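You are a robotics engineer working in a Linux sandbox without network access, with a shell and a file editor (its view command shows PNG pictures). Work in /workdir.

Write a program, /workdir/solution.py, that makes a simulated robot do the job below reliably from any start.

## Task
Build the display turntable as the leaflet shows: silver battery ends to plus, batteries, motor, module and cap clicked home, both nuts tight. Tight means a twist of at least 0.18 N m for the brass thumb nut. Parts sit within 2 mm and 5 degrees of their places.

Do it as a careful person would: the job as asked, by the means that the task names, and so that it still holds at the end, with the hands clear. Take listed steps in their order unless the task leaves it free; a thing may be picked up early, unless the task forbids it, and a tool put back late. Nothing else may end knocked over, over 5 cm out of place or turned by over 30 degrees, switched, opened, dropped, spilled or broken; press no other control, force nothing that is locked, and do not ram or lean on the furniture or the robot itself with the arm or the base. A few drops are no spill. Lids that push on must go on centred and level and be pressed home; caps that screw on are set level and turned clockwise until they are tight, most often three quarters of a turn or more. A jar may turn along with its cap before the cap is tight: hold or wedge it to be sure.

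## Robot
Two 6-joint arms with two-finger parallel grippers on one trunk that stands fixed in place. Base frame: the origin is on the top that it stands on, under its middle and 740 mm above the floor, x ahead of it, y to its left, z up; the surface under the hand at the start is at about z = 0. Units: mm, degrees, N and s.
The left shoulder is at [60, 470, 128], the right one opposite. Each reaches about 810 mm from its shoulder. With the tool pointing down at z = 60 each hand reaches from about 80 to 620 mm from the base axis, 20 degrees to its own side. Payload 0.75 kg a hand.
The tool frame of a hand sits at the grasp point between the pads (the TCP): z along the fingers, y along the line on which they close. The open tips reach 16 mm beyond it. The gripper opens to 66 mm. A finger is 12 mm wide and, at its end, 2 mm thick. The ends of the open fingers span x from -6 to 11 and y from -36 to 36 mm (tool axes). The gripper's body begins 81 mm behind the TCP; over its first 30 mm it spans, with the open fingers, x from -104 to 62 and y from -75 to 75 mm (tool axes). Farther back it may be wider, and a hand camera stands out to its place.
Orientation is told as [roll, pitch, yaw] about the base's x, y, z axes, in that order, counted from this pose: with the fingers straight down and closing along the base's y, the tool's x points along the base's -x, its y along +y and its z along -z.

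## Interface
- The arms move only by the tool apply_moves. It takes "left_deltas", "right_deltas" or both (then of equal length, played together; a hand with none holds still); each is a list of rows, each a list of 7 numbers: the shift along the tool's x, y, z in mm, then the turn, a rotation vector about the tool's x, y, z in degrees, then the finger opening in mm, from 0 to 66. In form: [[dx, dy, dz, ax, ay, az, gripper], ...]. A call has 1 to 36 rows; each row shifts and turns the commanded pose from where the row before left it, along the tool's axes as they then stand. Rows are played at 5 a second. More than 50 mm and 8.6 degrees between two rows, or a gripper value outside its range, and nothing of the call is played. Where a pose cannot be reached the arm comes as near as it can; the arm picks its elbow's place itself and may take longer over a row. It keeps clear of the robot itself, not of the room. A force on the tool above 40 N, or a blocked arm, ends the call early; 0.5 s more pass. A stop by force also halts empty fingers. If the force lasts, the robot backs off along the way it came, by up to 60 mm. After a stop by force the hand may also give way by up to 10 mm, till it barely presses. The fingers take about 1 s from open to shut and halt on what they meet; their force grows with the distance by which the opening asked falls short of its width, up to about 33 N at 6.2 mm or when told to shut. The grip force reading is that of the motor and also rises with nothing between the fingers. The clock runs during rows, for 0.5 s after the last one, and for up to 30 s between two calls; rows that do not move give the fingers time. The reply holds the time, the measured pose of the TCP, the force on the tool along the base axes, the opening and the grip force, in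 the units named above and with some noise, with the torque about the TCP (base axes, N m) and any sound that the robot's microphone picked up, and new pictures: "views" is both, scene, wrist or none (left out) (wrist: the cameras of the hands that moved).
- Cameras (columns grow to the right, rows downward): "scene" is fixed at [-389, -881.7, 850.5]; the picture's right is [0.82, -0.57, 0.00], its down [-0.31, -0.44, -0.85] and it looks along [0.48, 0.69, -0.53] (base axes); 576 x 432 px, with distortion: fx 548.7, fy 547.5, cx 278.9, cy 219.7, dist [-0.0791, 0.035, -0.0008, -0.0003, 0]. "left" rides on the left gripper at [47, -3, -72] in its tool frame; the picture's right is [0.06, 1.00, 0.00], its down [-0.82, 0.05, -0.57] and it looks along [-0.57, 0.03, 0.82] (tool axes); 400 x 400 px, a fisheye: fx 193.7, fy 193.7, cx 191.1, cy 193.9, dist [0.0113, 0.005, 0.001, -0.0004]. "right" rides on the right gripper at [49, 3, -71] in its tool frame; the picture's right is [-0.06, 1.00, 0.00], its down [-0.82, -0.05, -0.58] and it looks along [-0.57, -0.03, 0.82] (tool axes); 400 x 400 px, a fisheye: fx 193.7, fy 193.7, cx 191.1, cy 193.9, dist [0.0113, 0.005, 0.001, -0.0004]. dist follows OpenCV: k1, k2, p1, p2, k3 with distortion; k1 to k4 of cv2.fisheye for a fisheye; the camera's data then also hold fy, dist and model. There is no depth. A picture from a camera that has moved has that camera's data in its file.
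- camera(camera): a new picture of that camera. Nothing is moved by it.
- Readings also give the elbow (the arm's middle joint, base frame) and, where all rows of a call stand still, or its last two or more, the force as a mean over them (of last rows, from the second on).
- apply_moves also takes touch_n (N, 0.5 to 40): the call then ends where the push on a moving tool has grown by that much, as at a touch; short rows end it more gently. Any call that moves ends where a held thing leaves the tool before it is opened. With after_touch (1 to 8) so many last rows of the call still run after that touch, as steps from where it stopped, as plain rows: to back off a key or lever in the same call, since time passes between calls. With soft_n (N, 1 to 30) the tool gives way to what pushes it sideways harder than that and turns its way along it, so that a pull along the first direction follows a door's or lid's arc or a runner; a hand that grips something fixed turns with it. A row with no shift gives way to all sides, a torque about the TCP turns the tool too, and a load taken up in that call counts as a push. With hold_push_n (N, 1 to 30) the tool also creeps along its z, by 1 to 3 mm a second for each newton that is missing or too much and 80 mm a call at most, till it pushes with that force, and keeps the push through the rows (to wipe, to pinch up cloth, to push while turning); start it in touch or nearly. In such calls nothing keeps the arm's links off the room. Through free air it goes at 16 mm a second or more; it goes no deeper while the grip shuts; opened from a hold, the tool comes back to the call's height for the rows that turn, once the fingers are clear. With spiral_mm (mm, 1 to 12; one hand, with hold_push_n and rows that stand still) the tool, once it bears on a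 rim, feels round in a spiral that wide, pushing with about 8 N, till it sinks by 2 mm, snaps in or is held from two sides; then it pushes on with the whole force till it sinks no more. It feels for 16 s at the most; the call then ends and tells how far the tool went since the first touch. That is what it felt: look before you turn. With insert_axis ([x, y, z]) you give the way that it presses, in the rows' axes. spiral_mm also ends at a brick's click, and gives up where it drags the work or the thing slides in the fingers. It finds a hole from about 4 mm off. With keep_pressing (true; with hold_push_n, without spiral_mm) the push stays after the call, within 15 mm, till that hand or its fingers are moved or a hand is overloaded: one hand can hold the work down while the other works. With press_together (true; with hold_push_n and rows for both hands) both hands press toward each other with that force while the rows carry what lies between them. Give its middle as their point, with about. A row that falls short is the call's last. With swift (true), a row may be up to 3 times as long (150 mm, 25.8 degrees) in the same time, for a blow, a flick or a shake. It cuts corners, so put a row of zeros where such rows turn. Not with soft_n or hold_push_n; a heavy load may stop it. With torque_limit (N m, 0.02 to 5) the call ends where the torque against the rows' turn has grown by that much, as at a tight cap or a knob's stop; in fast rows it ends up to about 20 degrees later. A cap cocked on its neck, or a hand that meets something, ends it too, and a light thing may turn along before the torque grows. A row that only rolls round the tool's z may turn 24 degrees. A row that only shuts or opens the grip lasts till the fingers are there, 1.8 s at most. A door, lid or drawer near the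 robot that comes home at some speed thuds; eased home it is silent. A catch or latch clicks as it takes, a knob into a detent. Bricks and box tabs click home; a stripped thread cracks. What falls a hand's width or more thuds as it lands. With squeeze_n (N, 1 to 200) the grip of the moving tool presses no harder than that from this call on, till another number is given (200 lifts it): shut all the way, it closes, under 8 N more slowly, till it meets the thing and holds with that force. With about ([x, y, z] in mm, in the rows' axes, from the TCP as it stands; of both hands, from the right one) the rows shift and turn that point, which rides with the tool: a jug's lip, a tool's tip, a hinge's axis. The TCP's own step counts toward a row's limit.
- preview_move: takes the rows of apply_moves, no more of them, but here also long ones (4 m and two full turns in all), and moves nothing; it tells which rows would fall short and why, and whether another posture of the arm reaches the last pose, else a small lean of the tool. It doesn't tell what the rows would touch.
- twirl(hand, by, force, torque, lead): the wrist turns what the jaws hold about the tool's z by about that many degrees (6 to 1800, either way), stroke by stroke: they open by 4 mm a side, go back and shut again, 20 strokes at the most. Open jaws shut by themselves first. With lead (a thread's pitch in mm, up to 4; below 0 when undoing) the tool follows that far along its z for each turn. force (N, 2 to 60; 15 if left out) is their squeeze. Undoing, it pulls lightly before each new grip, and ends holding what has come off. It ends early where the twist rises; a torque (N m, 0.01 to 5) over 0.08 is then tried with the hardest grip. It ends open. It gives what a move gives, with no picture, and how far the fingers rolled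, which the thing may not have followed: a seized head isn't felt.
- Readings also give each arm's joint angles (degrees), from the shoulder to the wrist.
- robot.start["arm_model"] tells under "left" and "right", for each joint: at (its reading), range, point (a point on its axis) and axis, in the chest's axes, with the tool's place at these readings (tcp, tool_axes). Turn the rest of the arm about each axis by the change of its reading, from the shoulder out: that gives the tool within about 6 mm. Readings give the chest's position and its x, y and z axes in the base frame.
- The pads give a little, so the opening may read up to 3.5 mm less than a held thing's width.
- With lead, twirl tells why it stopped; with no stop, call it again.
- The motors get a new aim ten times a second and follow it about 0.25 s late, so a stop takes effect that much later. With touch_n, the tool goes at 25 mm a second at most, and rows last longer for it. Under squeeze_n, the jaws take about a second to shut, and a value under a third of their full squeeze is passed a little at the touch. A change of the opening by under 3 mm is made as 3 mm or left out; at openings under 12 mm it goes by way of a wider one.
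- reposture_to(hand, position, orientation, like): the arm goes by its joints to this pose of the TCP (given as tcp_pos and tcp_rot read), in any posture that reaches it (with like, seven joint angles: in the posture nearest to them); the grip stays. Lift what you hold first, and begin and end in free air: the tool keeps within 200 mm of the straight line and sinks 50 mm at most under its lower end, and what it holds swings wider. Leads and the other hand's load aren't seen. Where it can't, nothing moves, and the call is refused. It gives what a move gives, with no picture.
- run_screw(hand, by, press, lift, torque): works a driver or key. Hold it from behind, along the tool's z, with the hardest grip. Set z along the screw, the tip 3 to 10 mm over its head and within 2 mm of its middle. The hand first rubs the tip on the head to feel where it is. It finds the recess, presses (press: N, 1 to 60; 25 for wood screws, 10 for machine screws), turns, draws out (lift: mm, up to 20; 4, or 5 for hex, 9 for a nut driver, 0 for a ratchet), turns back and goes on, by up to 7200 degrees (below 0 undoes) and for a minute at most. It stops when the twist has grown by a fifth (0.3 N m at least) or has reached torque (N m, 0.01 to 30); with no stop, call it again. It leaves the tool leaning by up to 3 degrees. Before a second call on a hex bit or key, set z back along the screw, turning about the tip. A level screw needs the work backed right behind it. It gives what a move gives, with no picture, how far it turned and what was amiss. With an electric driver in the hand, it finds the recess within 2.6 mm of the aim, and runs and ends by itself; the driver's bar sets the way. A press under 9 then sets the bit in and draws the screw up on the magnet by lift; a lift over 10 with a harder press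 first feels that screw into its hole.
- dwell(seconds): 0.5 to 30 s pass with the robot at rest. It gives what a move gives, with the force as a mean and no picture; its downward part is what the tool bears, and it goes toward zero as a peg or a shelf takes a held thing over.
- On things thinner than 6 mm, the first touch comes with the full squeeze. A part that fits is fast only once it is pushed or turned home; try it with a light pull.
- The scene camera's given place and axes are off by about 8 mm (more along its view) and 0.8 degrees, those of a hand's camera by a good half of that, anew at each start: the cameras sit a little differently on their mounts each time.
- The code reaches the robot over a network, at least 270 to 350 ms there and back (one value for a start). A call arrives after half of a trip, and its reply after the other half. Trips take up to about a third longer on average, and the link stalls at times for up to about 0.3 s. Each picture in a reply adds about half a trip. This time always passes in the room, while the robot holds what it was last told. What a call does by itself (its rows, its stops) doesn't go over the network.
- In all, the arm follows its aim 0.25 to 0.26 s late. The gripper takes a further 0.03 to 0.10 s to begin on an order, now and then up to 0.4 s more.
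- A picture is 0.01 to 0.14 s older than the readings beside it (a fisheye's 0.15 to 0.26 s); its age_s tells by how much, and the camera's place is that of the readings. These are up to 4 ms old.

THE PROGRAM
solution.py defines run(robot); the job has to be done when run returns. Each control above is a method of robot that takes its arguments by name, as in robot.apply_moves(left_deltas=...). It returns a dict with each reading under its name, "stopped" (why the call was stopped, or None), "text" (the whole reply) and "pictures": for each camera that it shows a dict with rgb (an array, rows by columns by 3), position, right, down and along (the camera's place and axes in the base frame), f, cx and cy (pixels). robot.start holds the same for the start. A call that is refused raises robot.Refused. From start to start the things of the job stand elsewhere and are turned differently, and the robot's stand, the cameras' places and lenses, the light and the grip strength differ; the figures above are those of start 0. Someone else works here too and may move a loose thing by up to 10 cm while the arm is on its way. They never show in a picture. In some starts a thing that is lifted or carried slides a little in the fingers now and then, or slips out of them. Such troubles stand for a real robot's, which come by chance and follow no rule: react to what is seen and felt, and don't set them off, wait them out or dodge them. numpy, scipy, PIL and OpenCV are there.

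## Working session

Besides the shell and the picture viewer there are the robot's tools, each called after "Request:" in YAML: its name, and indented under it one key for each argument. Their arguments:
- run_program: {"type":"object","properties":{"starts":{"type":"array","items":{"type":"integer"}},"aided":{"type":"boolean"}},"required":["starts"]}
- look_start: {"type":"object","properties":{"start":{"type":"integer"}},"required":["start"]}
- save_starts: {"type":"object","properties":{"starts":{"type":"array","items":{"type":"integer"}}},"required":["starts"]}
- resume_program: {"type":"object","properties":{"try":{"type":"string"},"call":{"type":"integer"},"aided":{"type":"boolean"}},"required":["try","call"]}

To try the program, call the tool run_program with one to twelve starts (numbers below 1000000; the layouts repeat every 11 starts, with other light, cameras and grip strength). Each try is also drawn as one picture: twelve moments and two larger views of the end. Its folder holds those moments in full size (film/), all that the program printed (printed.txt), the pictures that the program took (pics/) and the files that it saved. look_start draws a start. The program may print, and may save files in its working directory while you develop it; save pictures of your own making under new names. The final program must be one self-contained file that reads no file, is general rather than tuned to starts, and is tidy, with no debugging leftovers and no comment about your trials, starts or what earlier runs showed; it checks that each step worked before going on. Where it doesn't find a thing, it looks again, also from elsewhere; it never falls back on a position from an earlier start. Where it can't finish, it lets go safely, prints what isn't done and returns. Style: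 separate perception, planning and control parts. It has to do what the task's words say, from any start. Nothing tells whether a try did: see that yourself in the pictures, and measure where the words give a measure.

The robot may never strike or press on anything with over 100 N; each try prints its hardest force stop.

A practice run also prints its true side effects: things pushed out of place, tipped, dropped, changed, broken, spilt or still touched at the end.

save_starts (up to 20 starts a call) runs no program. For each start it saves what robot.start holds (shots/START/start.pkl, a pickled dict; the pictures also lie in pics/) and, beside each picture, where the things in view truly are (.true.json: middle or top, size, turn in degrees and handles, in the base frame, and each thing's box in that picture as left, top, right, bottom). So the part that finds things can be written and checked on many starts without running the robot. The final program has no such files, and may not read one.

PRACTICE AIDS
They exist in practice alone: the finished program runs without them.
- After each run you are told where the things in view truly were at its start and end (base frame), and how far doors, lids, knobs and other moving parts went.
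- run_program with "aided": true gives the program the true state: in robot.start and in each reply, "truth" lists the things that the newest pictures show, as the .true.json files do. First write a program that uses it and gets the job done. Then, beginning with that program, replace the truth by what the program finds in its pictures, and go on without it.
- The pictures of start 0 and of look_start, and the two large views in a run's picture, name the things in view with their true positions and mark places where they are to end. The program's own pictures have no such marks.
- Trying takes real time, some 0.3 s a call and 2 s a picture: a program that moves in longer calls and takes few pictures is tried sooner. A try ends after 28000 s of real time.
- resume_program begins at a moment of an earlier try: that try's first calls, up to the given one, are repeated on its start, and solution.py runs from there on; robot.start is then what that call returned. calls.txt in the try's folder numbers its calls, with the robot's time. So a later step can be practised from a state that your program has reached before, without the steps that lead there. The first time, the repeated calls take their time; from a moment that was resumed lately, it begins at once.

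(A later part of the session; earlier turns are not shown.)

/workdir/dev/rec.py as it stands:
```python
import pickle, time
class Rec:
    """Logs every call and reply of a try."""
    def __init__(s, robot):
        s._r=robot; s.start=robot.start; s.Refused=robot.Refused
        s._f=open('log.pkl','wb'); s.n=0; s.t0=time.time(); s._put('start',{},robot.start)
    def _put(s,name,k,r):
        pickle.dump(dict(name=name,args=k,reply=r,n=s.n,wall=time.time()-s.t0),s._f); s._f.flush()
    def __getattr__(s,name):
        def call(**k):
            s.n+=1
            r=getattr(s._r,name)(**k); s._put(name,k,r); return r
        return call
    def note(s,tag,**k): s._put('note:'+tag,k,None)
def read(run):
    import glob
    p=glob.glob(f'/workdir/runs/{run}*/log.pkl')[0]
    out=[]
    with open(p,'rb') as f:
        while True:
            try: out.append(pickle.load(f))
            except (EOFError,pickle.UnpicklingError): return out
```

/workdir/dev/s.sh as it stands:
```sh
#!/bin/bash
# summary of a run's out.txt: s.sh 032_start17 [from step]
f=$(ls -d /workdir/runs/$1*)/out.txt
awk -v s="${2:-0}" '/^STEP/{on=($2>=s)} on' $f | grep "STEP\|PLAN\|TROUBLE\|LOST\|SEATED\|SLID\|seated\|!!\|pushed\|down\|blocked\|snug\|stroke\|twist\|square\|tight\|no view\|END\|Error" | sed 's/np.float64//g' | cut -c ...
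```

```bash
cd /workdir; cat src/35_finding.py src/60_crew.py
```

```text
# Large parts first, since they explain what would pass for small ones; look-alikes together.
SEARCH_ORDER = [(PLATTER,), (RED,), (BLUE,), (PLATE,), (WHITE,), (BATTERY,), (MODULE,),
                (YELLOW, NUT, MOTOR), (CAP, BALL)]
CLOSE_RANGE = 115.0


@dataclass
class Blob:
    """A patch of paint in a picture."""
    picture: Picture
    point: np.ndarray
    strength: float

    def at_height(self, height):
        eye = self.picture.eye
        return eye + (self.point - eye) * (height - eye[2]) / (self.point[2] - eye[2])

    def shows_any(self, things):
        """Whether the line of sight to the blob meets one of these things."""
        line = self.at_height(np.arange(-4.0, self.picture.eye[2], 2)[:, None])
        return any(shape.distance(carry(inverse(frame), line)).min() < 3 for shape, frame in things)


def find_blobs(picture, kind, height=16.0):
    """Patches of the paint and the size that a kind of part has."""
    above = picture.eye[2] - height
    scale = max(above / 170, kind.patch / 9)
    points, pixels = picture.plan(picture.eye, [2.6 * above] * 2, height, scale)
    paint = picture.paint(kind.paint, pixels) * picture.shows(pixels)
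    radius = kind.patch / scale
    inner = cv2.GaussianBlur(np.float32(paint), (0, 0), 0.5 * radius)
    around = [cv2.warpAffine(inner, np.c_[np.eye(2), 1.8 * radius * way[:2]], inner.shape[::-1])
              for way in circle(8)]
    strength = inner - np.max([a + b for a, b in zip(around[:4], around[4:])], 0) / 2
    peaks = (inner == cv2.dilate(inner, np.ones((2 * int(radius) + 1,) * 2))) & (strength > 0.25)
    return [Blob(picture, point, float(value)) for point, value in zip(points[peaks], strength[peaks])]


def likeness(kind, frame, picture, paints=None):
    """How well the picture shows a kind's paints where they would be: up to 1."""
    value = 1.0
    for paint in paints or kind.spots:
        pixels = picture.project(carry(frame, kind.spots[paint]))[None]
        shown = picture.shows(pixels)
        share = picture.paint(paint, pixels)[shown].mean() if shown.any() else 0.25
        value *= 0.4 + 0.6 * min(share / 0.65, 1)
    return value


def doubt(kind, across, along, tilt, yaw):
    """The spread for a fit of a kind of part; turns that do not show get none."""
    return (across, across, along, 0.01 if kind in (BATTERY, BALL) else tilt,
            0.01 if kind is BALL else tilt, 0.01 if kind.symmetry == 24 else yaw)


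def rest_poses(workplace, kind, blob, tumbled):
    """Poses in which a part may lie if that blob is its patch, each with how unsure it is.

    A part stands upright, leans on the mat's edge or, if it has tumbled, lies on its side.
    """
    patch = kind.patch_middle
    yaws = [0] if kind.is_round else range(0, 360, 24)

    def resting(rotation, floor):
        lowest = (kind.shape.skin @ rotation[2]).min() if rotation[2, 2] < 1 else 0
        return pose(rotation, blob.at_height(floor - lowest + rotation[2] @ patch) - rotation @ patch)

    local = carry(inverse(workplace.mat), blob.point)[:2]
    beyond = abs(local) - BOARD_SIZE / 2
    floors = [floor for floor, sign in ((BOARD_TOP, 1), (0.0, -1)) if sign * beyond.max() < 14]
    if tumbled:
        return [(resting(turn(Z * yaw) @ turn(Y * 90), floor), (4, 4, 4, 10, 1, 0.01))
                for floor in floors for yaw in range(0, 360, 30)]
    poses = [(resting(turn(Z * yaw), floor), doubt(kind, 4, 1.5, 0.3, 12))
             for floor in floors for yaw in yaws]
    for axis in (0, 1):
        if -10 < beyond[axis] < kind.radius + 10 and beyond[1 - axis] < kind.radius and kind is not BALL:
            hinge = np.cross(Z, workplace.mat[:3, axis] * np.sign(local[axis]))
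            steepest = min(np.arcsin(min(BOARD_TOP / (0.85 * kind.radius), 1)) / RAD, 52)
            for tilt in np.arange(steepest, 0.4 * steepest, -13):
                poses += [(resting(turn(hinge * tilt) @ turn(Z * yaw), 0.0), doubt(kind, 4, 2, 7, 12))
                          for yaw in yaws]
    return poses


def recognise(workplace, kind, blob, pictures, tumbled=False):
    """The part of that kind whose pose best explains a blob."""
    poses = rest_poses(workplace, kind, blob, tumbled)
    looks = [likeness(kind, guess, blob.picture) for guess, _ in poses]
    pixel = length(blob.point - blob.picture.eye) / blob.picture.focal[0]
    reaches = np.clip(np.array([4, 3, 2, 1.4, 1, 0.8]) * np.clip(kind.patch / 12 / pixel, 0.4, 1.6), 0.8, 7)
    parts = []
    for (guess, spread), look in zip(poses, looks):
        if look > max(looks) - 0.25 or kind.is_round:
            fit = fit_shape(kind.shape, guess, pictures, spread, reaches)
            score = fit.score * max(likeness(kind, fit.pose, picture) for picture in pictures)
            score *= ramp(blob.strength, -0.1, 0.55) * (1 if tilt_of(guess) < 1 else 0.93)
            score *= ramp(abs(workplace.from_ground(carry(fit.pose, kind.shape.skin)).min()), 9, 3.5)
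            parts.append(Part(kind, fit.pose, score))
    return max(parts, key=lambda part: part.score)


def sight(workplace, kind, pictures, known, spot):
    """Parts of one kind that pictures seem to show, apart from the known things."""
    blobs = [blob for picture in pictures for blob in find_blobs(picture, kind)
             if workplace.could_lie_at(blob.point)
             and (spot is None or length((blob.point - spot)[:2]) < CLOSE_RANGE)]
    blobs.sort(key=lambda blob: -blob.strength / length(blob.point - blob.picture.eye))
    tried, parts = [], []
    for blob in blobs:
        again = sum(length(blob.point - point) < kind.patch + 6 for point in tried)
        if again < 2 and len(tried) < (20 if kind is BALL else 10) and not blob.shows_any(known):
            tried.append(blob.point)
            views = [blob.picture] if spot is None else pictures
            parts.append(recognise(workplace, kind, blob, views))
            if parts[-1].score < 0.6 and kind is CAP:
                parts.append(recognise(workplace, kind, blob, views, tumbled=True))
    return [part for part in parts if part.score > 0.35]


def take_stock(workplace, pictures, kinds, spot=None):
    """The loose parts of these kinds that pictures show.

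    Pictures that one arm took of one spot are used together; else each is judged by itself.
    """
    found, unjudged = [], list(SEARCH_ORDER)
    for group in SEARCH_ORDER:
        unjudged.remove(group)
        if set(group) & set(kinds):
            later = [kind for other in unjudged if set(other) & set(kinds) for kind in other]
            others = [part for part in workplace.loose if part.kind not in (*group, *later)]
            known = workplace.assembly() + workplace.furniture() + [
                (part.kind.shape, part.pose) for part in others + found]
            parts = [part for kind in group if workplace.needed(kind)
                     for part in sight(workplace, kind, pictures, known, spot)]
            for part in sorted(parts, key=lambda part: -part.score):
                if not any(part.overlaps(other) for other in found if other.kind in group):
                    found.append(part)
    return found


def track(part, picture):
    """Brings a part's pose up to date; tells whether the picture shows it about where it was."""
    fit = fit_shape(part.kind.shape, part.pose, [picture], doubt(part.kind, 2.5, 0.4, 0.6, 5))
    score = fit.score * likeness(part.kind, fit.pose, picture, [part.kind.paint])
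    log("  track", gap(part.pose, fit.pose), fit.score, score, fit.points)
    found = score > 0.28 and length(gap(part.pose, fit.pose)[:3]) < 4
    if found:
        part.pose = fit.pose
    return found


def shows_hole(part, picture):
    """Whether a picture shows a hole in the middle of a part's underside."""
    place = fit_shape(part.kind.shape, part.pose, [picture], (2, 2, 2, 4, 1, 0.01)).pose
    grey = picture.rgb.mean(2, dtype=np.float32)
    inner, outer = (cv2.remap(grey, np.float32(picture.project(carry(place, points))[None]), None, cv2.INTER_LINEAR)
                    for points in (np.vstack([r * circle(12) for r in (0, 1.2, 2.4, 3.6)]), 7 * circle(24)))
    log("  hole", inner.min(), np.percentile(outer, (10, 30, 50)))
    return inner.min() < 0.8 * np.percentile(outer, 30)


def squared_up(kind, held):
    """A part's pose in the hand once the closing jaws have brought it into line."""
    closing = held[1, :3]
    across = unit(closing * (abs(closing) == abs(closing).max() if kind.length else X + Y))
    rotation = held[:3, :3] @ turn_between(across, closing)
    middle = carry(inverse(held), Fingers.PAD) * Z
    return pose(rotation, carry(held, middle) * (X + Z) - rotation @ middle)


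def fit_in_hand(kind, held, pictures, spread, starts, reaches=(2.5, 2, 1.4, 1, 0.8)):
    """The best fit of a part between the jaws, from these shifts (x, z) of a pose in the hand."""
    views, pads = [picture.from_hand() for picture in pictures], shift(*Fingers.PAD)
    return max((fit_shape(kind.marks or kind.shape, held, views, spread, reaches,
                          start=shift(x, 0, z) @ held, pivot=pads) for x, z in starts),
               key=lambda fit: fit.score)


def find_grasp(kind, expected, pictures):
    """How a part sits between the jaws that have just closed on it."""
    swing = 0.1 if kind.marks else 1
    return fit_in_hand(kind, expected, pictures, (1, 0.3, 0.5, swing / 2, swing, swing),
                       [(0, 0), (2, 0), (-2, 0)]).pose


def find_slide(kind, held, pictures):
    """The new pose of a part that has slid along the fingers or swung between them, or None."""
    if kind is BALL:  # it mirrors whatever is near, and its seat is wide
        return None
    firm = fit_in_hand(kind, held, pictures, (0.05, 0.05, 0.05, 0.05, 0.05, 0.05), [(0, 0)], (0.8,))
    slid = fit_in_hand(kind, held, pictures, (0.3, 0.2, 4, 0.1, 0.1 if kind.marks else 8, 0.3),
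                       [(0, z) for z in (0, 2.5, 5, 7.5, -3)])
    way = gap(held, slid.pose)
    log("  inhand", way, firm.score, slid.score)
    clearly = slid.score > max(firm.score + 0.14, 0.4) and (length(way[:3]) > 1.5 or length(way[3:]) > 4)
    return slid.pose if clearly else None


def refit_chassis(workplace, pictures, hiders=()):
    """The fit of the chassis to newer pictures, from where it was."""
    shape, place = workplace.landmark()
    hiders = [*(thing for thing in workplace.assembly() if thing[0] is not shape), *hiders]
    fit = fit_shape(shape, place, pictures, (2, 2, 0.3, 0.1, 0.1, 1 if shape is not PLATTER.shape else 0.1),
                    hiders=hiders)
    log("  chassis", gap(place, fit.pose), fit.score, fit.points)
    fit.pose = levelled(fit.pose @ inverse(place) @ workplace.chassis)
    return fit


def find_in_seat(workplace, kind, seat, pictures, play):
    """The fit of a part that should be in its seat, or over it by up to some play."""
    place = workplace.chassis @ seat
    fit = max((fit_shape(kind.shape, moved(place, up * Z), pictures, doubt(kind, 2, 2, 3, 4),
                         hiders=workplace.assembly()) for up in np.arange(0, play + 1, 3)),
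              key=lambda fit: fit.score)
    log("  seated", gap(place, fit.pose), fit.score, max(likeness(kind, fit.pose, p) for p in pictures), fit.points)
    return fit


def find_square(red_gear, pictures):
    """How the square on the red gear's shaft is turned in the gear's frame."""
    fits = [fit_shape(SQUARE_SHAFT, red_gear @ spin(yaw), pictures, (1, 1, 1, 0.3, 0.3, 10), (2, 1.4, 1, 0.8))
            for yaw in range(0, 90, 15)]
    log("  square", [(round(f.score, 2), round(heading(f.pose[:3, 0]) % 90, 1)) for f in fits])
    return max(fits, key=lambda fit: fit.score).pose
class Crew:
    """Both arms in the workplace: one works while the other keeps out of its way."""

    def __init__(self, robot):
        self.arms = [Arm(robot, side) for side in ("left", "right")]
        self.workplace = None

    def nearest(self, point):
        return min(self.arms, key=lambda arm: length(point - arm.chain.shoulder))

    def get_clear(self, arm, opening):
        """Lifts a hand till it is in free air, with its fingers as they are and at that opening."""
        widest = max(opening, arm.width)
        heights = np.arange(0, 121, 15)
        height = next((up for up in heights if loaded_clearance(
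            self.workplace, arm, moved(arm.hand, up * Z), widest) > (4 if arm.knows_aim else 15)), heights[-1])
        if height:
            arm.rise(height)
        if not arm.knows_aim:
            arm.reposture(arm.aim)

    def move(self, arm, goal, opening=None, look=False):
        opening = arm.opening if opening is None else opening
        self.get_clear(arm, opening)
        return arm.follow(plan_travel(self.workplace, arm, goal, opening), opening, look)

    def park(self, arm):
        if length((arm.hand - rest_pose(arm))[:3, 3]) > 50:
            self.move(arm, rest_pose(arm))

    def travel(self, arm, goal, opening=None, look=False):
        for other in self.arms:
            if other is not arm:
                self.park(other)
        return self.move(arm, goal, opening, look)

    def view(self, arm, point, offset, roll, lean=(0, 0, 0)):
        """A list with a picture of a point, or an empty one if the arm cannot get there."""
        hand = viewpoint(self.workplace, arm, point, np.array(offset, float), roll, np.array(lean, float))
        try:
            return [] if hand is None else [self.travel(arm, hand, 66, look=True)]
        except Trouble as trouble:
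            log("  no view", trouble)
            return []

    def close_views(self, arm, point, large=False):
        """Pictures of a point from two sides."""
        roll = np.clip(roll_of(arm, arm.hand), -90, 90)
        offsets = [(30, 0, 120), (30, 0, 95)] if large else [(0, 0, 70), (10, 0, 55)]
        pictures = self.view(arm, point, offsets[0], roll)
        for side in (-np.copysign(1, roll), np.copysign(1, roll)):
            if len(pictures) < 2:
                pictures += self.view(arm, point, offsets[1], roll + 85 * side)
        if not pictures:
            raise Trouble(f"the {arm.side} arm gets no view of {point.round()}")
        return pictures


class Scout:
    """Takes the cameras round the workplace and keeps the knowledge of it up to date."""

    # Views of the chassis that tell most about an arm: roll, distance and lean.
    CALIBRATION_VIEWS = [(0, 150, (0, 0, 0)), (70, 140, (0, 0, 0)), (140, 140, (0, 0, 0)),
                         (30, 170, (0, 14, 0)), (0, 130, (20, 0, 0)), (0, 130, (-20, 0, 0)),
                         (-30, 120, (0, -24, 0)), (-70, 140, (0, 0, 0)), (-140, 140, (0, 0, 0))]

    def __init__(self, crew):
        self.crew = crew

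    @property
    def workplace(self):
        return self.crew.workplace

    def get_bearings(self):
        """Calibrates both arms on the chassis and gives them one frame."""
        left, right = self.crew.arms
        for arm in (left, right):
            self._learn_fingers(arm, arm.picture())
            arm.reposture(arm.solve(rest_pose(arm)))
        for arm in (right, left):
            self._calibrate(arm)
        right.chain.relocate(left.calibration.chassis @ inverse(right.calibration.chassis))

    @staticmethod
    def _learn_fingers(arm, picture):
        fit = find_fingers(picture)
        if fit:
            arm.calibration.add_fingers(picture, fit)
            arm.calibration.solve()

    def _calibrate(self, arm):
        calibration, side = arm.calibration, np.sign(arm.chain.shoulder[1])
        self._learn_fingers(arm, arm.play([], 66, still=3, look=True))
        for x, y in ((340, 90), (330, 20), (260, 60), (400, 160), (260, 160)):
            hand = aimed(arm, np.array([x, y * side, BOARD_TOP]), (35, 0, 200), 25 * side)
            while arm.chain.stretch(hand) > 0.97:
                hand = moved(hand, -10 * outward(arm, hand[:3, 3]))
            picture = arm.go(hand, look=True)
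            fit = search_chassis(picture, chassis_guesses(picture))
            if fit:
                break
        else:
            raise Trouble(f"the {arm.side} hand's camera does not find the chassis")
        calibration.add_chassis(picture, fit)
        calibration.solve()
        for roll, distance, lean in self.CALIBRATION_VIEWS:
            self.crew.workplace = Workplace(calibration.chassis)
            for picture in self.crew.view(arm, carry(calibration.chassis, DECK * Z), (35, 0, distance), roll, lean):
                if not calibration.finger_views:
                    self._learn_fingers(arm, picture)
                    picture.locate(calibration)
                fit = (search_chassis(picture, [calibration.chassis])
                       or search_chassis(picture, chassis_guesses(picture)))
                if fit:
                    calibration.add_chassis(picture, fit)
                    calibration.solve()
        log("calibrated", arm.side, calibration.values, len(calibration.chassis_views), len(calibration.finger_views))
        if len(calibration.chassis_views) < 4 or not calibration.finger_views:
            raise Trouble(f"the {arm.side} arm could not be calibrated")
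        self.crew.workplace = Workplace(calibration.chassis)
        if arm.side == "right":
            self.crew.park(arm)

    def survey(self, stagger=0.0):
        """Looks over the whole bench for the parts that are still needed."""
        points, pictures = survey_points(self.workplace, stagger), []
        for arm in self.crew.arms:
            share = [point for point in points if self.crew.nearest(point) is arm]
            for point in share[::1 if arm.side == "left" else -1]:
                pictures += self.crew.view(arm, point, (20, 0, 155), 60 * stagger)
        self.workplace.loose = []
        self.workplace.note(take_stock(self.workplace, pictures, [kind for kind, _ in LEAFLET]))
        log("SURVEY", len(pictures), [(p.kind.name, p.position.round().tolist(), round(p.score, 2)) for p in self.workplace.loose])

    def look_around(self, kind, point):
        """Searches the surroundings of a point for a kind of part."""
        arm, pictures = self.crew.nearest(point), []
        for roll, offset in ((-110, (-10, 0, 125)), (0, (-10, 0, 125)), (110, (-10, 0, 125))):
            pictures += self.crew.view(arm, point, offset, roll)
        self.workplace.note(take_stock(self.workplace, pictures, [kind]))

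    def inspect(self, arm, part):
        """Takes a close look at a part and its neighbours; returns the part as it is now."""
        kind, spot = part.kind, part.middle
        pictures = self.crew.close_views(arm, part.position + kind.height * Z, kind.radius > 50)
        kinds = {other.kind for other in self.workplace.loose if length(other.middle - spot) < 220}
        found = take_stock(self.workplace, pictures, kinds, spot)
        log("  inspect", arm.side, [(p.kind.name, p.position.round(1).tolist(), round(tilt_of(p.pose)), round(p.score, 2)) for p in found])
        self.workplace.forget(part)
        self.workplace.note(found)
        same = [other for other in found if other.kind is kind and length(other.middle - spot) < 30]
        if not same:
            if not any(other.kind is kind or other.overlaps(part) for other in found) and part.score > 0.45:
                self.look_around(kind, spot)
            raise Trouble(f"the {kind.name} is not where it was seen")
        part = max(same, key=lambda other: other.score)
        if part.has_tumbled:
            self._tell_ends(arm, part)
        return part

    def _tell_ends(self, arm, part):
        """Finds out which end of a part that lies on its side is the underside."""
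        reverse, away = shift(0, 0, part.kind.height) @ pose(turn(X * 180)), outward(arm, part.position)
        if part.pose[:3, 2] @ away < 0:
            part.pose = part.pose @ reverse
        pictures = self.crew.view(arm, part.position, (-25, 0, 35), wrap(heading(part.pose[:3, 2]) - heading(away)))
        if not any(shows_hole(part, picture) for picture in pictures):
            part.pose = part.pose @ reverse

    def check_chassis(self, pictures, hiders=()):
        """Follows small shifts of the chassis; tells whether it may still be about where it was."""
        fit = refit_chassis(self.workplace, pictures, hiders)
        if fit.score > 0.42 and fit.points > 120:
            self.workplace.move_chassis(fit.pose)
        return fit.score > 0.22 or fit.points < 200

    def find_chassis_again(self):
        centre = carry(self.workplace.chassis, DECK * Z)
        for picture in self.crew.view(self.crew.nearest(centre), centre, (35, 0, 190), 0):
            fit = search_chassis(picture, [self.workplace.chassis, *chassis_guesses(picture)])
            if fit:
                self.workplace.move_chassis(levelled(fit.pose))

    def seat_error(self, arm, kind, seat, play=0.0):
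        """The six-vector by which a part is off its seat, or None if a close look does not show it there.

        `play` is how far over the seat it may stand.
        """
        top = carry(self.workplace.chassis @ seat, kind.height * Z)
        pictures = self.crew.close_views(arm, top, kind.radius > 50)
        if kind.radius < 50:
            self.check_chassis(pictures, [(kind.shape, self.workplace.chassis @ seat)])
        fit = find_in_seat(self.workplace, kind, seat, pictures, play)
        return gap(self.workplace.chassis @ seat, fit.pose) if fit.score > 0.3 else None

    def square_turn(self):
        """How the square that takes the platter is turned on the chassis."""
        gear = next(part for part in self.workplace.built if part.kind is RED)
        top = carry(gear.pose, 48 * Z)
        pictures = self.crew.close_views(self.crew.nearest(top), top)
        self.check_chassis(pictures)
        return spin(heading((inverse(self.workplace.chassis) @ find_square(gear.pose, pictures))[:3, 0]))
```

```bash
cd /workdir; cat src/40_planning.py
```

```text
# =====================================================================================
# Planning
# =====================================================================================

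PAD = Fingers.PAD
LEANS = (0, 7, -7, 14, -14, 21, -21, 28, -28, 36, -36, 45, -45, 55, -55)
HAND_BODY = np.array([(x, y, -78.0) for x in np.linspace(-104, 66, 11) for y in np.linspace(-75, 75, 9)]
                     + [(x, y, z) for x in (-104, 80) for y in (-75, 0, 75) for z in (-115, -170)]
                     + [(x, y, -62.0) for x in (35, 50, 65) for y in (-18, 0, 18)])
# Small turns of the hand about its pads, which a part follows as the jaws close.
SKEWS = [shift(*PAD) @ pose(turn((x, 0, z))) @ shift(*-PAD)
         for x, z in itertools.product((0, 15, -15), repeat=2)][1:]
RELAY_COST = 5.0


@lru_cache
def hand_points(opening):
    """Points on the hand, and the room that each needs."""
    points = np.vstack([Fingers(opening).surface(), HAND_BODY])
    return points, np.clip(1.0 + 0.07 * (Fingers.TIP_Z - points[:, 2]), 1.0, 8.0)


def hand_clearance(workplace, hand, opening, but=None):
    points, room = hand_points(round(opening))
    return float((workplace.distance(carry(hand, points), but) - room).min())


def widest_opening(workplace, hand, width, margins, but=None):
    """A part's width with the first of these margins that leaves the fingers clear."""
    openings = [min(width + margin, 66) for margin in margins]
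    return next((opening for opening in openings if hand_clearance(workplace, hand, opening, but) > 2.5),
                openings[-1])


def elbow_room(workplace, arm, joints):
    return workplace.from_wall(arm.chain.elbow_corners(joints)).min() - 14


def posture(workplace, arm, hand):
    """The joint angles for a pose, or None if it is out of reach or the elbow has no room."""
    joints = arm.solve(hand)
    return joints if joints is not None and elbow_room(workplace, arm, joints) > 0 else None


def outward(arm, point):
    return unit((point - arm.chain.shoulder) * (X + Y))


def roll_of(arm, hand):
    """How far a hand is turned from the arm's own direction."""
    return wrap(heading(np.cross(hand[:3, 1], Z)) - heading(outward(arm, hand[:3, 3])))


def aimed(arm, point, offset, roll, lean=(0, 0, 0)):
    """The pose of a hand that points down, rolled and leant, with a point at that offset from it."""
    rotation = turn(lean) @ turn(Z * (heading(outward(arm, point)) + roll)) @ POINTING_DOWN
    return pose(rotation, point - rotation @ offset)


def swerve(workplace, point, berth):
    """The level step that takes a point so far from the robot's mast and pedestals, and the wall."""
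    step = -max(berth + 40 - workplace.from_wall(point), 0) * Y
    for shape, frame in ROBOT_BODY:
        offset = (point - frame[:3, 3]) * (X + Y)
        step = step + max(berth + shape.skin[:, 0].max() - length(offset), 0) * unit(offset + 60 * X)
    return step


def rest_pose(arm):
    return pose(POINTING_DOWN, arm.chain.shoulder + (280, -30 * np.sign(arm.chain.shoulder[1]), 92))


def viewpoint(workplace, arm, point, offset, roll, lean=(0, 0, 0)):
    """A clear pose that is as near as can be to the aimed one, or None."""
    changes = itertools.product((0, 8, -8, 16, -16, 24, -24, 32, 40), (0, 30, -30), (0, 25, 50))
    for tip, swing, back in sorted(changes, key=lambda c: abs(c[0]) + 0.5 * abs(c[1]) + 0.6 * c[2]):
        hand = aimed(arm, point, offset + back * Z, roll + swing, lean + tip * np.cross(outward(arm, point), Z))
        if (arm.chain.stretch(hand) < 0.97 and hand_clearance(workplace, hand, 66) > 10
                and posture(workplace, arm, hand) is not None and not arm.meets_own_body(hand)):
            return hand
    return None


def survey_points(workplace, stagger):
    """Points of the bench to look at, in rows across the mat."""
    points = []
    for row, y in enumerate(np.arange(-400, 560, 180) + 90 * stagger):
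        xs = np.array([-170, -10, 140]) + 45 * stagger
        points += [carry(workplace.mat, (x, y, BOARD_TOP)) for x in xs[::(-1) ** row]
                   if abs(y) > 130 or x < -80]
    return points


def grip_of(kind, yaw, lean):
    """The hand's pose in a part's frame."""
    height = kind.tips + 7 * abs(np.sin(lean * RAD)) + (Fingers.TIP_Z - PAD[2]) * np.cos(lean * RAD)
    return spin(yaw) @ shift(0, 0, height) @ pitch(lean) @ pose(POINTING_DOWN) @ shift(*-PAD)


def strain(arm, hand):
    """A quick measure of how awkward a pose is for an arm."""
    stretch = arm.chain.stretch(moved(hand, 20 * Z))
    if stretch > 0.988:
        return np.inf
    roll = roll_of(arm, hand)
    return ((max(stretch - 0.89, 0) / 0.05) ** 2 + (angle_between(hand[:3, 2], -Z) / 16) ** 2
            + (roll / 150) ** 2 + (max(abs(roll) - 140, 0) / 15) ** 2)


def crowding(workplace, arm, hand, opening, but=None, slack=0.0):
    """A measure of how near the hand comes to other things; infinite if it cannot be there."""
    raised, clearance = moved(hand, 20 * Z), hand_clearance(workplace, hand, opening, but)
    joints = posture(workplace, arm, raised) if clearance > -slack else None
    if (joints is None or arm.solve(hand) is None
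            or any(arm.meets_own_body(moved(hand, up * Z)) for up in (0, 22, 45))):
        return np.inf
    rooms = np.array([clearance / 2, hand_clearance(workplace, raised, opening, but) / 12,
                      elbow_room(workplace, arm, joints) / 25])
    mishaps = sum(abs(gap(hand, other)).max() < 12 for other in workplace.mishaps)
    return np.maximum(1 - rooms, 0) ** 2 @ (3, 6, 6) + 2 * mishaps


def easiest(workplace, arm, hands, opening, but=None, slack=0.0):
    """The cost of the best of these poses of the hand, and that pose or None."""
    best = np.inf, None
    for cost, hand in sorted(((strain(arm, hand), hand) for hand in hands), key=lambda item: item[0]):
        if cost >= best[0]:
            break
        cost += crowding(workplace, arm, hand, opening, but, slack)
        if cost < best[0]:
            best = cost, hand
    return best


def turns_of(target, symmetry):
    return [target @ spin(k * 360 / symmetry) for k in range(symmetry)]


@dataclass
class Carry:
    """A way to take a part somewhere: to its seat or, for another grip, to one of some stopovers."""
    cost: float = np.inf
    grip: np.ndarray = None
    stopovers: list = None


def grip_groups(part, symmetry):
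    """Leans with their grips, in groups that a target with that symmetry does not tell apart."""
    kind = part.kind
    if part.has_tumbled:
        return [(lean, [grip_of(kind, 90 + side + yaw, side + lean)])
                for lean in LEANS for side in (-90, 90) for yaw in (0, 15, -15)]
    yaws = np.arange(kind.grip_turns) * 360 / kind.grip_turns
    count = len(yaws) if kind.length else len(yaws) // symmetry
    return [(lean, [grip_of(kind, yaw, lean) for yaw in yaws[first::count]])
            for lean in LEANS for first in range(count)]


def plan_carry(workplace, arm, part, targets, bound=np.inf, but=None):
    """The grip with which an arm best takes a part to one of these poses."""
    kind, best, but = part.kind, Carry(bound), but or part
    options = []
    for lean, grips in grip_groups(part, len(targets)):
        takes, puts = [part.pose @ grip for grip in grips], [target @ grips[0] for target in targets]
        width, putting = kind.span(grips[0]), min(strain(arm, hand) for hand in puts)
        for skewed in (False, True) if len(grips) == 1 and not part.has_tumbled else (False,):
            hands = [takes[0] @ skew for skew in SKEWS] if skewed else takes
            oddness = (lean / 20) ** 2 + 2 * (width > kind.width) + 4 * skewed
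            options.append((oddness + putting + min(strain(arm, hand) for hand in hands), oddness, width, hands, puts))
    for least, oddness, width, takes, puts in sorted(options, key=lambda option: option[0]):
        if least >= best.cost:
            break
        taking, hand = easiest(workplace, arm, takes, width + 9, but)
        if taking < best.cost:
            cost = oddness + taking + easiest(workplace, arm, puts, width + 6, but)[0]
            if cost < best.cost:
                best = Carry(cost, inverse(part.pose) @ hand)
    return best if best.grip is not None else Carry()


def free_spots(workplace, part, arms):
    """Level places before the robot with room for a part; those that suit these arms come first."""
    radius, spots = max(part.kind.radius, 16), []
    disc = np.vstack([share * radius * circle(16) for share in (0.3, 0.65, 1)])
    for x, y in itertools.product(np.arange(115, 480, 12), np.arange(-300, 301, 15)):
        floors = workplace.floor((x, y, 0) + (radius + 6) * circle(16))
        spot = np.array([x, y, floors[0]])
        cost = sum(strain(arm, aimed(arm, spot, 20 * Z, 0)) for arm in arms) + (y / 400) ** 2
        if np.ptp(floors) == 0 and cost < np.inf and workplace.could_lie_at(spot + radius * X):
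            room = workplace.room(spot + disc + 6 * Z, part).min()
            if room > 7:
                spots.append((cost + 3 * (1 - room / 40) ** 2 + (length(swerve(workplace, spot, 135)) / 55) ** 2, spot))
    chosen = []
    for _, spot in sorted(spots, key=lambda item: item[0]):
        if all(length(spot - other) > 30 for other in chosen):
            chosen.append(spot)
    return [shift(*spot) for spot in chosen]


def plan_righting(workplace, arm, part):
    """How a part that lies on its side is tipped onto its foot, or else laid where that can be done."""
    best, kind = Carry(), part.kind
    for spot in free_spots(workplace, part, [arm])[:3]:
        facing = spot @ spin(heading(-outward(arm, spot[:3, 3])))
        standing = [turned @ kind.tipped(28) for turned in turns_of(spot, 24)]
        lying = [facing @ spin(yaw) @ kind.tipped(90) for yaw in (0, 30, -30)]
        for detour, targets in ((0, standing), (3 * RELAY_COST, lying)):
            way = plan_carry(workplace, arm, part, targets, best.cost - detour)
            if way.grip is not None:
                best = Carry(way.cost + detour, way.grip, targets)
    return best


def plan_delivery(workplace, arm, arms, part, targets):
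    """How an arm best starts a part on its way to one of these poses, straight or by way of a stopover."""
    if part.has_tumbled:
        return plan_righting(workplace, arm, part)
    best = plan_carry(workplace, arm, part, targets)
    for second in arms:
        for spot in free_spots(workplace, part, {arm, second})[:3] if best.cost > RELAY_COST + 1 else ():
            bound = best.cost - RELAY_COST
            last = plan_carry(workplace, second, Part(part.kind, spot), targets, bound, part)
            if last.cost < bound:
                stopovers = turns_of(spot, 24)
                first = plan_carry(workplace, arm, part, stopovers, bound - last.cost)
                if first.cost < np.inf:
                    best = Carry(first.cost + last.cost + RELAY_COST, first.grip, stopovers)
    return best


def within_reach(workplace, arm, hand):
    """That pose, or else one that the arm can take: nearer, farther from the shoulder, or less leant."""
    away = outward(arm, hand[:3, 3])
    for _ in range(60):
        joints = arm.solve(hand)
        if arm.chain.stretch(hand) > 0.985:
            hand = moved(hand, -4 * away)
        elif joints is None and arm.chain.stretch(hand) > 0.6:
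            hand = pose(turn_between(hand[:3, 2], hand[:3, 2] - 0.15 * Z) @ hand[:3, :3], hand[:3, 3])
        elif joints is None or elbow_room(workplace, arm, joints) < 8:
            hand = moved(hand, 8 * away)
        else:
            break
    return hand


def loaded_clearance(workplace, arm, hand, opening):
    """How clear of everything a hand and what it holds would be at that pose."""
    if arm.load is None:
        return hand_clearance(workplace, hand, opening)
    skin = carry(hand @ arm.held, arm.load.shape.skin)
    return min(hand_clearance(workplace, hand, arm.width), workplace.distance(skin).min())


def detours(workplace, arm, ends):
    """Lists of stops from one pose to another: ever higher, then also ever wider of the robot."""
    low, high = sorted(end[2, 3] for end in ends)
    for berth, height in itertools.product((0, 145, 200), np.arange(low, high + 170, 20)):
        legs = []
        for end in ends:
            up, aside = max(height - end[2, 3], 0) * Z, swerve(workplace, end[:3, 3], berth)
            steps = [up] * int(up[2] > 3) + [up + aside] * int(aside.any())
            legs.append([within_reach(workplace, arm, moved(end, step)) for step in steps])
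        yield legs[0] + legs[1][::-1] + [ends[1]]


def plan_travel(workplace, arm, goal, opening):
    """Joint angles along the first way to a pose that keeps the hand and its load clear.

    Away from its ends a way should have 22 mm of room. The share of that which it has is its ease.
    """
    ends = (arm.hand, goal)
    at_ends = min(loaded_clearance(workplace, arm, end, opening) for end in ends) - 1
    least, best = min(at_ends - 4, 0), (0.15, None)
    for way in filter(None, map(arm.route, detours(workplace, arm, ends))):
        ease = 1.0
        for joints in way:
            hand = arm.calibration.hand(joints)
            aside = min(length((hand - end)[:2, 3]) + length(gap(hand, end)[3:]) for end in ends)
            wanted, room = min(at_ends + 0.5 * aside, 22), loaded_clearance(workplace, arm, hand, opening)
            ease = min(ease, (room - least) / (wanted - least), 1.3 + elbow_room(workplace, arm, joints) / 8)
            if ease < best[0]:
                break
        if ease == 1:
            return way
        best = max(best, (ease, way), key=lambda item: item[0])
    log("  tight travel", 100 * best[0], ends[0][:3, 3], goal[:3, 3], min(elbow_room(workplace, arm, q) for q in best[1] or [arm.joints]), min(loaded_clearance(workplace, arm, arm.calibration.hand(q), opening) for q in best[1] or [arm.joints]), at_ends)
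    if best[1] is None:
        raise Trouble(f"the {arm.side} arm finds no clear way to {goal[:3, 3].round()}")
    return best[1]
```

```bash
cd /workdir; cat src/50_control.py; cat dev/m_full.py
```

```text
# =====================================================================================
# Control
# =====================================================================================

class Arm:
    """One arm with its hand. Poses are true ones, as far as the calibration knows them.

    The joints are springs with friction: each stays put while the motor's aim is within a dead
    band. A turn of the aim also shakes the wrist a little, so the last of a way is made of shifts.
    """

    STIFFNESS = np.array([90.0, 250.0, 220.0, 45.0, 86.0, 20.0]) * RAD  # N m per degree
    BORNE = 5.5  # N: an upward force that is more than the joints' friction

    def __init__(self, robot, side):
        self.robot, self.side = robot, side
        self.chain = Chain(robot.start, side)
        self.heard = ""
        self._take(robot.start)
        self._forget_aim()
        self.load = self.held = None  # the kind of part in the hand, and its pose there
        self.opening = float(np.clip(self.width, 0, 66))
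        mount = inverse(self.chain.forward(self.joints)) @ camera_pose(robot.start["pictures"][side])
        self.calibration = Calibration(self.chain, mount)

    # ---- state

    @property
    def hand(self):
        return self.calibration.hand(self.joints)

    def _take(self, reply):
        side = self.side
        rotation = Rotation.from_euler("xyz", reply[side + "_tcp_rot"], degrees=True).as_matrix()
        coarse = np.array(reply[side + "_joint angles"], float)[JOINTS]
        tool = self.chain.base @ pose(rotation @ POINTING_DOWN, reply[side + "_tcp_pos"])
        self.joints = self.chain.refine(tool, coarse)
        self.width = reply[side + "_gripper_width"]
        self.force = np.array(reply.get(side + "_mean force") or reply[side + "_force"], float)
        self.torque = np.array(reply[side + "_torque"], float)
        self.heard += str(reply.get("heard") or "")
        self.reply = reply

    def _forget_aim(self):
        """After a stop the motors' aim is only known to be about where the arm is."""
        self.aim, self.knows_aim = self.chain.holding(self.joints), False

    def miss(self, goal, point):
        """The way from a point of the tool to where it would be at that pose."""
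        return carry(goal, point) - carry(self.hand, point)

    @property
    def span(self):
        """The load's width between the jaws."""
        return self.load.span(inverse(self.held))

    def has_lost_load(self):
        return self.load is not None and self.width < 0.5 * self.span

    def check_hold(self):
        if self.has_lost_load():
            raise Trouble(f"the {self.load.name} has slipped out")

    def picture(self):
        return Picture(self.reply["pictures"][self.side], self.joints, self.width, self.calibration)

    def solve(self, frame, seed=None):
        """The readings at which the hand truly is at that pose, or None if out of reach."""
        joints = self.chain.inverse(frame, None if seed is None else seed + self.calibration.zeros)
        if joints is None:
            return None
        joints = joints - self.calibration.zeros
        low, high = self.chain.limits.T
        return joints if ((joints > low + 3) & (joints < high - 3)).all() else None

    def jacobian(self, point):
        return self.chain.jacobian(self.joints + self.calibration.zeros, point)[0]

    # ---- calls to the robot

    def play(self, aims, opening=None, still=1, look=False):
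        """Sends the motors' aim through these joint angles; returns a picture if asked to."""
        self.opening = self.opening if opening is None else float(np.clip(opening, 0, 66))
        steps, here, frame = [], self.aim, self.chain.forward(self.aim)
        for aim in aims:
            whole = gap(frame, self.chain.forward(aim))
            count = int(max(length(whole[:3]) / 44, length(whole[3:]) / 7.8, abs(aim - here).max() / 7.8)) + 1
            for joints in np.linspace(here, aim, count + 1)[1:]:
                step = gap(frame, self.chain.forward(joints))
                steps.append(np.r_[step[:3].round(1), step[3:].round(2)])  # as the robot rounds them
                frame = frame @ nudge(steps[-1])
            here = aim
        self._send(steps + [np.zeros(6)] * still, self.chain.refine(frame, here), look)
        return self.picture() if look else None

    def roll(self, angle, rate=23.0, still=1, **options):
        """Turns the last joint alone, by at most `rate` degrees a row; clockwise is positive."""
        count = int(abs(angle) / rate) + 1
        stride = round(angle / count, 2)
        aim = self.chain.refine(self.chain.forward(self.aim) @ spin(count * stride),
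                                self.aim + count * stride * self.chain.clockwise)
        self._send([np.r_[0, 0, 0, stride * Z]] * count + [np.zeros(6)] * still, aim, **options)

    def _send(self, steps, aim, look=False, **options):
        rows = [[*map(float, step), self.opening] for step in steps]
        for first in range(0, len(rows), 36):
            views = "wrist" if look and first + 36 >= len(rows) else "none"
            self._take(self.robot.apply_moves(
                **{self.side + "_deltas": rows[first:first + 36]}, views=views, **options))
            if self.reply["stopped"] or "short" in self.reply["text"]:
                self._forget_aim()
                raise Stopped(f"the {self.side} arm stopped: {self.reply['stopped'] or 'out of reach'}")
        self.aim = aim

    def reposture(self, joints):
        """Goes to these joint angles in a way that leaves the motors' aim exactly known."""
        tool = inverse(self.chain.base) @ self.chain.forward(joints)
        angles = Rotation.from_matrix(tool[:3, :3] @ POINTING_DOWN).as_euler("xyz", degrees=True)
        self._take(self.robot.reposture_to(
            hand=self.side, position=tool[:3, 3].tolist(), orientation=angles.tolist(),
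            like=np.insert(joints, 2, 0.0).tolist()))
        self.aim, self.knows_aim = np.array(joints), True

    def meets_own_body(self, frame):
        """Asks the robot whether a pose close to the arm's pedestal is barred."""
        inward = (self.chain.shoulder - frame[:3, 3]) * (X + Y)
        joints = self.solve(moved(frame, 4 * unit(inward))) if length(inward) < 235 else None
        if joints is None:
            return False
        row = [*map(float, gap(self.chain.forward(self.aim), self.chain.forward(joints))), 66.0]
        return "no clear posture" in self.robot.preview_move(**{self.side + "_deltas": [row]})["text"]

    def set_opening(self, opening):
        self.play([], opening, still=2)

    def look(self):
        return self.play([], still=2, look=True)

    # ---- free moves

    def route(self, stops, stride=28.0):
        """Joint angles along a smooth way round the shoulder through these poses, or None."""
        way = [self.joints]
        for stop in stops:
            start, end = way[-1], self.solve(stop)
            if end is None:
                return None
            ends = [self.calibration.hand(q)[:3, 3] - self.chain.shoulder for q in (start, end)]
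            polar = np.array([(length(v[:2]), heading(v) * RAD, v[2]) for v in ends])
            count = int(max(length(ends[1] - ends[0]) / stride, abs(end - start)[3:].max() / 6.5)) + 1
            for even in np.arange(1, count + 1) / count:
                share = even - 0.6 * np.sin(2 * np.pi * even) / (2 * np.pi) * (count > 3)
                radius, bearing, height = polar[0] + share * (polar[1] - polar[0])
                blend = start + share * (end - start)
                position = self.chain.shoulder + (radius * np.cos(bearing), radius * np.sin(bearing), height)
                joints = self.solve(pose(self.calibration.hand(blend)[:3, :3], position), blend)
                way.append(blend if joints is None else joints)
        return way[1:]

    def follow(self, way, opening=None, look=False):
        return self.play([self.chain.holding(joints) for joints in way], opening, 3 if look else 1, look)

    def go(self, goal, opening=None, look=False, stride=28.0):
        way = self.route([goal], stride)
        if way is None:
            raise Trouble(f"the {self.side} arm cannot reach {goal[:3, 3].round()}")
        return self.follow(way, opening, look)

    def rise(self, height, look=False):
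        """Lifts the hand straight up, as far as the arm reaches."""
        start, zeros, joints, aims = self.hand, self.calibration.zeros, self.joints, []
        for up in np.linspace(0, height, int(height / 8) + 2)[1:]:
            higher = moved(start, up * Z)
            if self.chain.stretch(higher) > 0.993:
                break
            joints = self.chain.refine(higher, joints + zeros) - zeros
            aims.append(self.chain.holding(joints, joints - self.joints))
        return self.play(aims, still=3 if look else 1, look=look)

    # ---- fine moves

    def align(self, goal, point):
        """Turns all joints so that the hand, and above all a point of it, comes to a pose close by.

        They are left ready to go on downward.
        """
        twist = turn_of(goal[:3, :3] @ self.hand[:3, :3].T)
        motion = np.linalg.solve(self.jacobian(point), np.r_[self.miss(goal, point), twist])
        sinking = np.linalg.solve(self.jacobian(point), np.r_[-10 * Z, 0, 0, 0]) * (0, 1, 1, 0, 0, 0)
        self.play([self.chain.holding(self.joints + motion, way) for way in (motion, motion, sinking)])

    def glide(self, step, point):
        """Moves a point of the tool by a small step, without a turn of the aim.

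        The waist's aim is taken across its dead band for that, or else to the middle of it.
        The straighter the arm is, the less of a step along it is made at once.
        """
        swing, command = self.jacobian(point)[:3, 0], self.chain.forward(self.aim)
        lead = (command - self.chain.forward(self.joints))[:3, 3] @ unit(swing)
        aside, radial = step @ unit(swing), np.cross(unit(swing), Z)
        most = 12 * (1 - self.chain.stretch(command))
        step = step + radial * (np.clip(step @ radial, -most, most) - step @ radial)
        if abs(aside) < 0.25:
            slack = -lead - aside
        else:
            slack = np.sign(aside) * max(self.chain.WAIST_FRICTION * length(swing) - np.sign(aside) * lead, 0)
        self.play([self.chain.refine(moved(command, step + slack * unit(swing)), self.aim)])

    def descend(self, goal, point, height, steering=0.55, stride=2.5):
        """Lets a point of the tool sink to some height over its place, unless something bears it.

        `steering` is the share of its error to the side that each step makes good.
        Returns the height that it is at.
        """
        miss, lag = self.miss(goal, point), 0.0
        while -miss[2] > height + 0.6 and "snap" not in self.heard:
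            down = np.clip(-miss[2] - height, 1.2, stride)
            self.glide(steering * miss * (X + Y) - down * Z, point)
            before, miss = miss, self.miss(goal, point)
            shortfall = 0.4 * down - (miss - before)[2]
            lag = max(lag + shortfall, 0)
            log("     glide", -miss, turn_of(self.hand[:3, :3] @ goal[:3, :3].T), self.force, lag, self.heard)
            if lag > 3.4 or (shortfall > 0 and self.force[2] > self.BORNE):
                break
        return -miss[2]

    def approach(self, goal, point, start, end):
        """Lines the hand up at one height over a pose, and comes down to another."""
        self.heard = ""
        self.align(moved(goal, start * Z), point)
        return self.descend(goal, point, end)

    def relax(self, opening=None):
        self.play([self.chain.holding(self.joints)], opening, still=1 if opening is None else 2)

    def bear_down(self, goal, point, force):
        """Has a point of the tool push straight down and give way sideways, turned as at that pose."""
        jacobian = self.jacobian(point)
        upright = np.linalg.solve(jacobian, np.r_[0, 0, 0, turn_of(goal[:3, :3] @ self.hand[:3, :3].T)])
        lead = jacobian[2] * -force / (1000 * RAD * self.STIFFNESS)
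        sinking = np.linalg.solve(jacobian, np.r_[-Z, 0, 0, 0])
        self.play([self.chain.holding(self.joints + upright, sinking) + lead])

    def push(self, goal, point, limit):
        """Pushes down ever harder, till something clicks or it holds against that force."""
        force, stalled, height = 6.0, 0, -self.miss(goal, point)[2]
        while stalled < 2 and height > -4.5 and "snap" not in self.heard:
            self.bear_down(goal, point, force)
            before, height = height, -self.miss(goal, point)[2]
            log("     push", force, -self.miss(goal, point), turn_of(self.hand[:3, :3] @ goal[:3, :3].T), self.force, self.heard)
            if before - height < 1.0:
                stalled += force >= limit
                force = min(force + 5, limit)
from rec import Rec
import pickle, json, glob, time, traceback
WORDS={'battery':BATTERY,'module':MODULE,'motor':MOTOR,'white':WHITE,'yellow':YELLOW,'blue':BLUE,'red d':RED,'top plate':PLATE,'nut':NUT,'ball':BALL,'platter':PLATTER,'cap':CAP}
class Pk(pickle.Pickler):
    def persistent_id(s,o):
        if isinstance(o,Kind): return ('kind',o.name)
        if isinstance(o,Rec): return ('robot',)
        if isinstance(o,type) and o.__name__ in globals() and globals()[o.__name__] is o and o is not Rec and o.__module__==Kind.__module__: return ('class',o.__name__)
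    def reducer_override(s,o):
        if type(o).__module__==Kind.__module__ and not isinstance(o,type) and hasattr(o,'__dict__'):
            d={k:v for k,v in o.__dict__.items() if k not in('_slopes','clear')}|({'_slopes':{}} if isinstance(o,Picture) else {})
            return object.__new__,(type(o),),d
        return NotImplemented
def load(robot,run,tag):
    class U(pickle.Unpickler):
        def persistent_load(s,i): return robot if i[0]=='robot' else globals()[i[1]] if i[0]=='class' else [k for k in WORDS.values() if k.name==i[1]][0]
    return U(open(glob.glob(f'/workdir/runs/{run}*/state_{tag}.pkl')[0],'rb')).load()
_install=Builder.install; _run=run; T0=time.time()
WP=[None]
def install(self,kind,seat):
    WP[0]=self
    robot=self.crew.arms[0].robot; i=len(LEAFLET)-len(self.steps)
    with open(f'state_{i}.pkl','wb') as f: Pk(f).dump(self)
    log('STEP',i,kind.name,'call',robot.n,'sim',max(a.reply['time_s'] for a in self.crew.arms),'wall',time.time()-T0,'cpu',time.process_time())
    _install(self,kind,seat)
Builder.install=install
CAP_S=3800; CAP_T=9; TR=[0]; _eh=Builder.empty_hands
def eh(self): TR[0]+=1; _eh(self)
Builder.empty_hands=eh
_take=Arm._take; KNOWN=('stops so far','time_s','left_','right_','chest','left joints','right joints','pictures','truth')
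def take(self,reply):
    _take(self,reply)
    if reply['time_s']>CAP_S or TR[0]>CAP_T: raise RuntimeError('DEV CAP')
    x=[l for l in reply['text'].splitlines() if not l.startswith(KNOWN)]
    if x and x!=['heard: snap'] and self.robot.n: log('  !!',self.robot.n,x,self.hand[:3,3],self.width)
Arm._take=take
def report(arm,tag):
    k=arm.load; arm.robot.note('inhand',kind=k.name,side=arm.side,grasp=arm.held,held=arm.held); TT=arm.reply.get('truth') or []
    T=[t for t in TT if any(w in t['name'] and v is k for w,v in WORDS.items()) and abs(t['centre'][2]-arm.hand[2,3])<28 and length(np.subtract(t['centre'],arm.hand[:3,3]))<50]
    C=[t for t in TT if 'chassis' in t['name']]; e=''
    if T and C:
        w=WP[0].workplace; est=carry(inverse(w.chassis)@arm.hand@arm.held,(0,0,k.height/2)); tr=turn(Z*(-90-C[0]['yaw']))@(np.array(T[0]['centre'])-(*C[0]['centre'][:2],0))
        xa=unit((inverse(w.chassis)@arm.hand)[:3,0]*(X+Y)); d=est-tr
        if length(tr[:2])<110: e=f'ERR {arm.side} {k.name}| {d[0]:.2f} {d[1]:.2f} {d[2]:.2f} {d@xa:.2f} {d@np.cross(xa,Z):.2f}'
    log('    pic',arm.robot.n,'held',arm.held[:3,3],'tilt',tilt_of(arm.hand@arm.held),'w',arm.width,[(t['centre'],t['tilt']) for t in T],e)
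_slid=Handler.has_slid
def has_slid(arm,picture):
    res=_slid(arm,picture); report(arm,'hover'); return res
Handler.has_slid=staticmethod(has_slid)
RESUME=None
def run(robot):
    robot=Rec(robot)
    try:
        if RESUME:
            b=load(robot,*RESUME)
            while b.steps: b.install(*b.steps[0]); b.steps.pop(0)
            b.withdraw()
        else: _run(robot)
    except Exception: log(traceback.format_exc()); print(traceback.format_exc()[-150:])
    import resource; log('END',robot.n,time.time()-T0,'cpu',time.process_time(),'MB',resource.getrusage(0).ru_maxrss//1000)
```

```bash
cd /workdir; ls runs | tail -12; ls runs/036_start31*; dev/s.sh 036_start31 14 150 | head -90
```

```text
035_start21
036_start22
036_start23
036_start24
036_start25
036_start26
036_start27
036_start28
036_start29
036_start30
036_start31
036_start32
calls.txt
film
film.png
log.pkl
out.txt
pics
printed.txt
solution.py
state_0.pkl
state_1.pkl
state_10.pkl
state_11.pkl
state_12.pkl
state_13.pkl
state_14.pkl
state_2.pkl
state_3.pkl
state_4.pkl
state_5.pkl
state_6.pkl
state_7.pkl
state_8.pkl
state_9.pkl
STEP 14 platter call 915 sim 1873.10 wall 1205.06 cpu 87.78
  square [(0.53, 26.3), (0.5, 33.7), (0.54, 35.5), (0.55, 22.9), (0.56, 23.7), (0.56, 24.8)]
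PLAN platter right 5.00 (0.0, 34) (array([151.,  15.,   0.]), 0.0)
  tight travel 97.21 [160.55 -13.08 139.12] [109.99  75.67  81.47] 189.90 19.51 18.67
PLAN platter left 0.00 (0.0, 34) None
  tight travel 97.46 [113.23  74.57  85.75] [150.88  13.5   68.13] 176.55 18.52 18.12
  down 17.58 
  down 17.18 
  down 17.76 
  down 18.28 
  down 17.15 
  down 18.57 
  down 18.20 
  down 17.38 
TROUBLE the platter does not go into its place
PLAN platter left 0.00 (0.0, 34) None
  down 17.19 
  down 17.29 
  down 17.29 
  down 17.24 
  down 18.58 
  down 18.32 
  down 17.89 
  down 17.37 
TROUBLE the platter does not go into its place
PLAN platter left 0.00 (0.0, 34) None
  down 17.21 
  down 17.52 
  down 17.10 
  down 16.82 
  down 18.48 
  down 17.20 
  down 18.40 
  down 17.31 
TROUBLE the platter does not go into its place
PLAN platter left 0.00 (0.0, 34) None
  down 17.00 
  down 17.35 
  down 17.21 
  down 18.02 
  down 18.21 
  down 18.42 
  down 17.05 
  down 17.18 
TROUBLE the platter does not go into its place
PLAN platter left 0.00 (0.0, 34) None
  down 17.36 
  down 17.96 
  down 16.99 
  down 18.04 
  down 18.20 
  down 18.40 
  down 18.17 
  down 17.39 
TROUBLE the platter does not go into its place
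PLAN platter left 0.00 (0.0, 34) None
  down 17.32 
  down 17.10 
  down 17.26 
  down 18.48 
  down 18.38 
  down 17.21 
  down 18.22 
  down 17.38 
TROUBLE the platter does not go into its place
PLAN platter left 0.00 (0.0, 34) None
  down 17.20 
  down 17.07 
  down 17.04 
  down 18.28 
  down 18.36 
  down 18.28 
  down 17.17 
  down 17.25 
TROUBLE the platter does not go into its place
PLAN platter left 0.00 (0.0, 34) None
TROUBLE the platter has moved
TROUBLE the platter is not where it was seen
    if reply['time_s']>CAP_S or TR[0]>CAP_T: raise RuntimeError('DEV CAP')
RuntimeError: DEV CAP
END 2049 2150.60 cpu 132.71 MB 225
```

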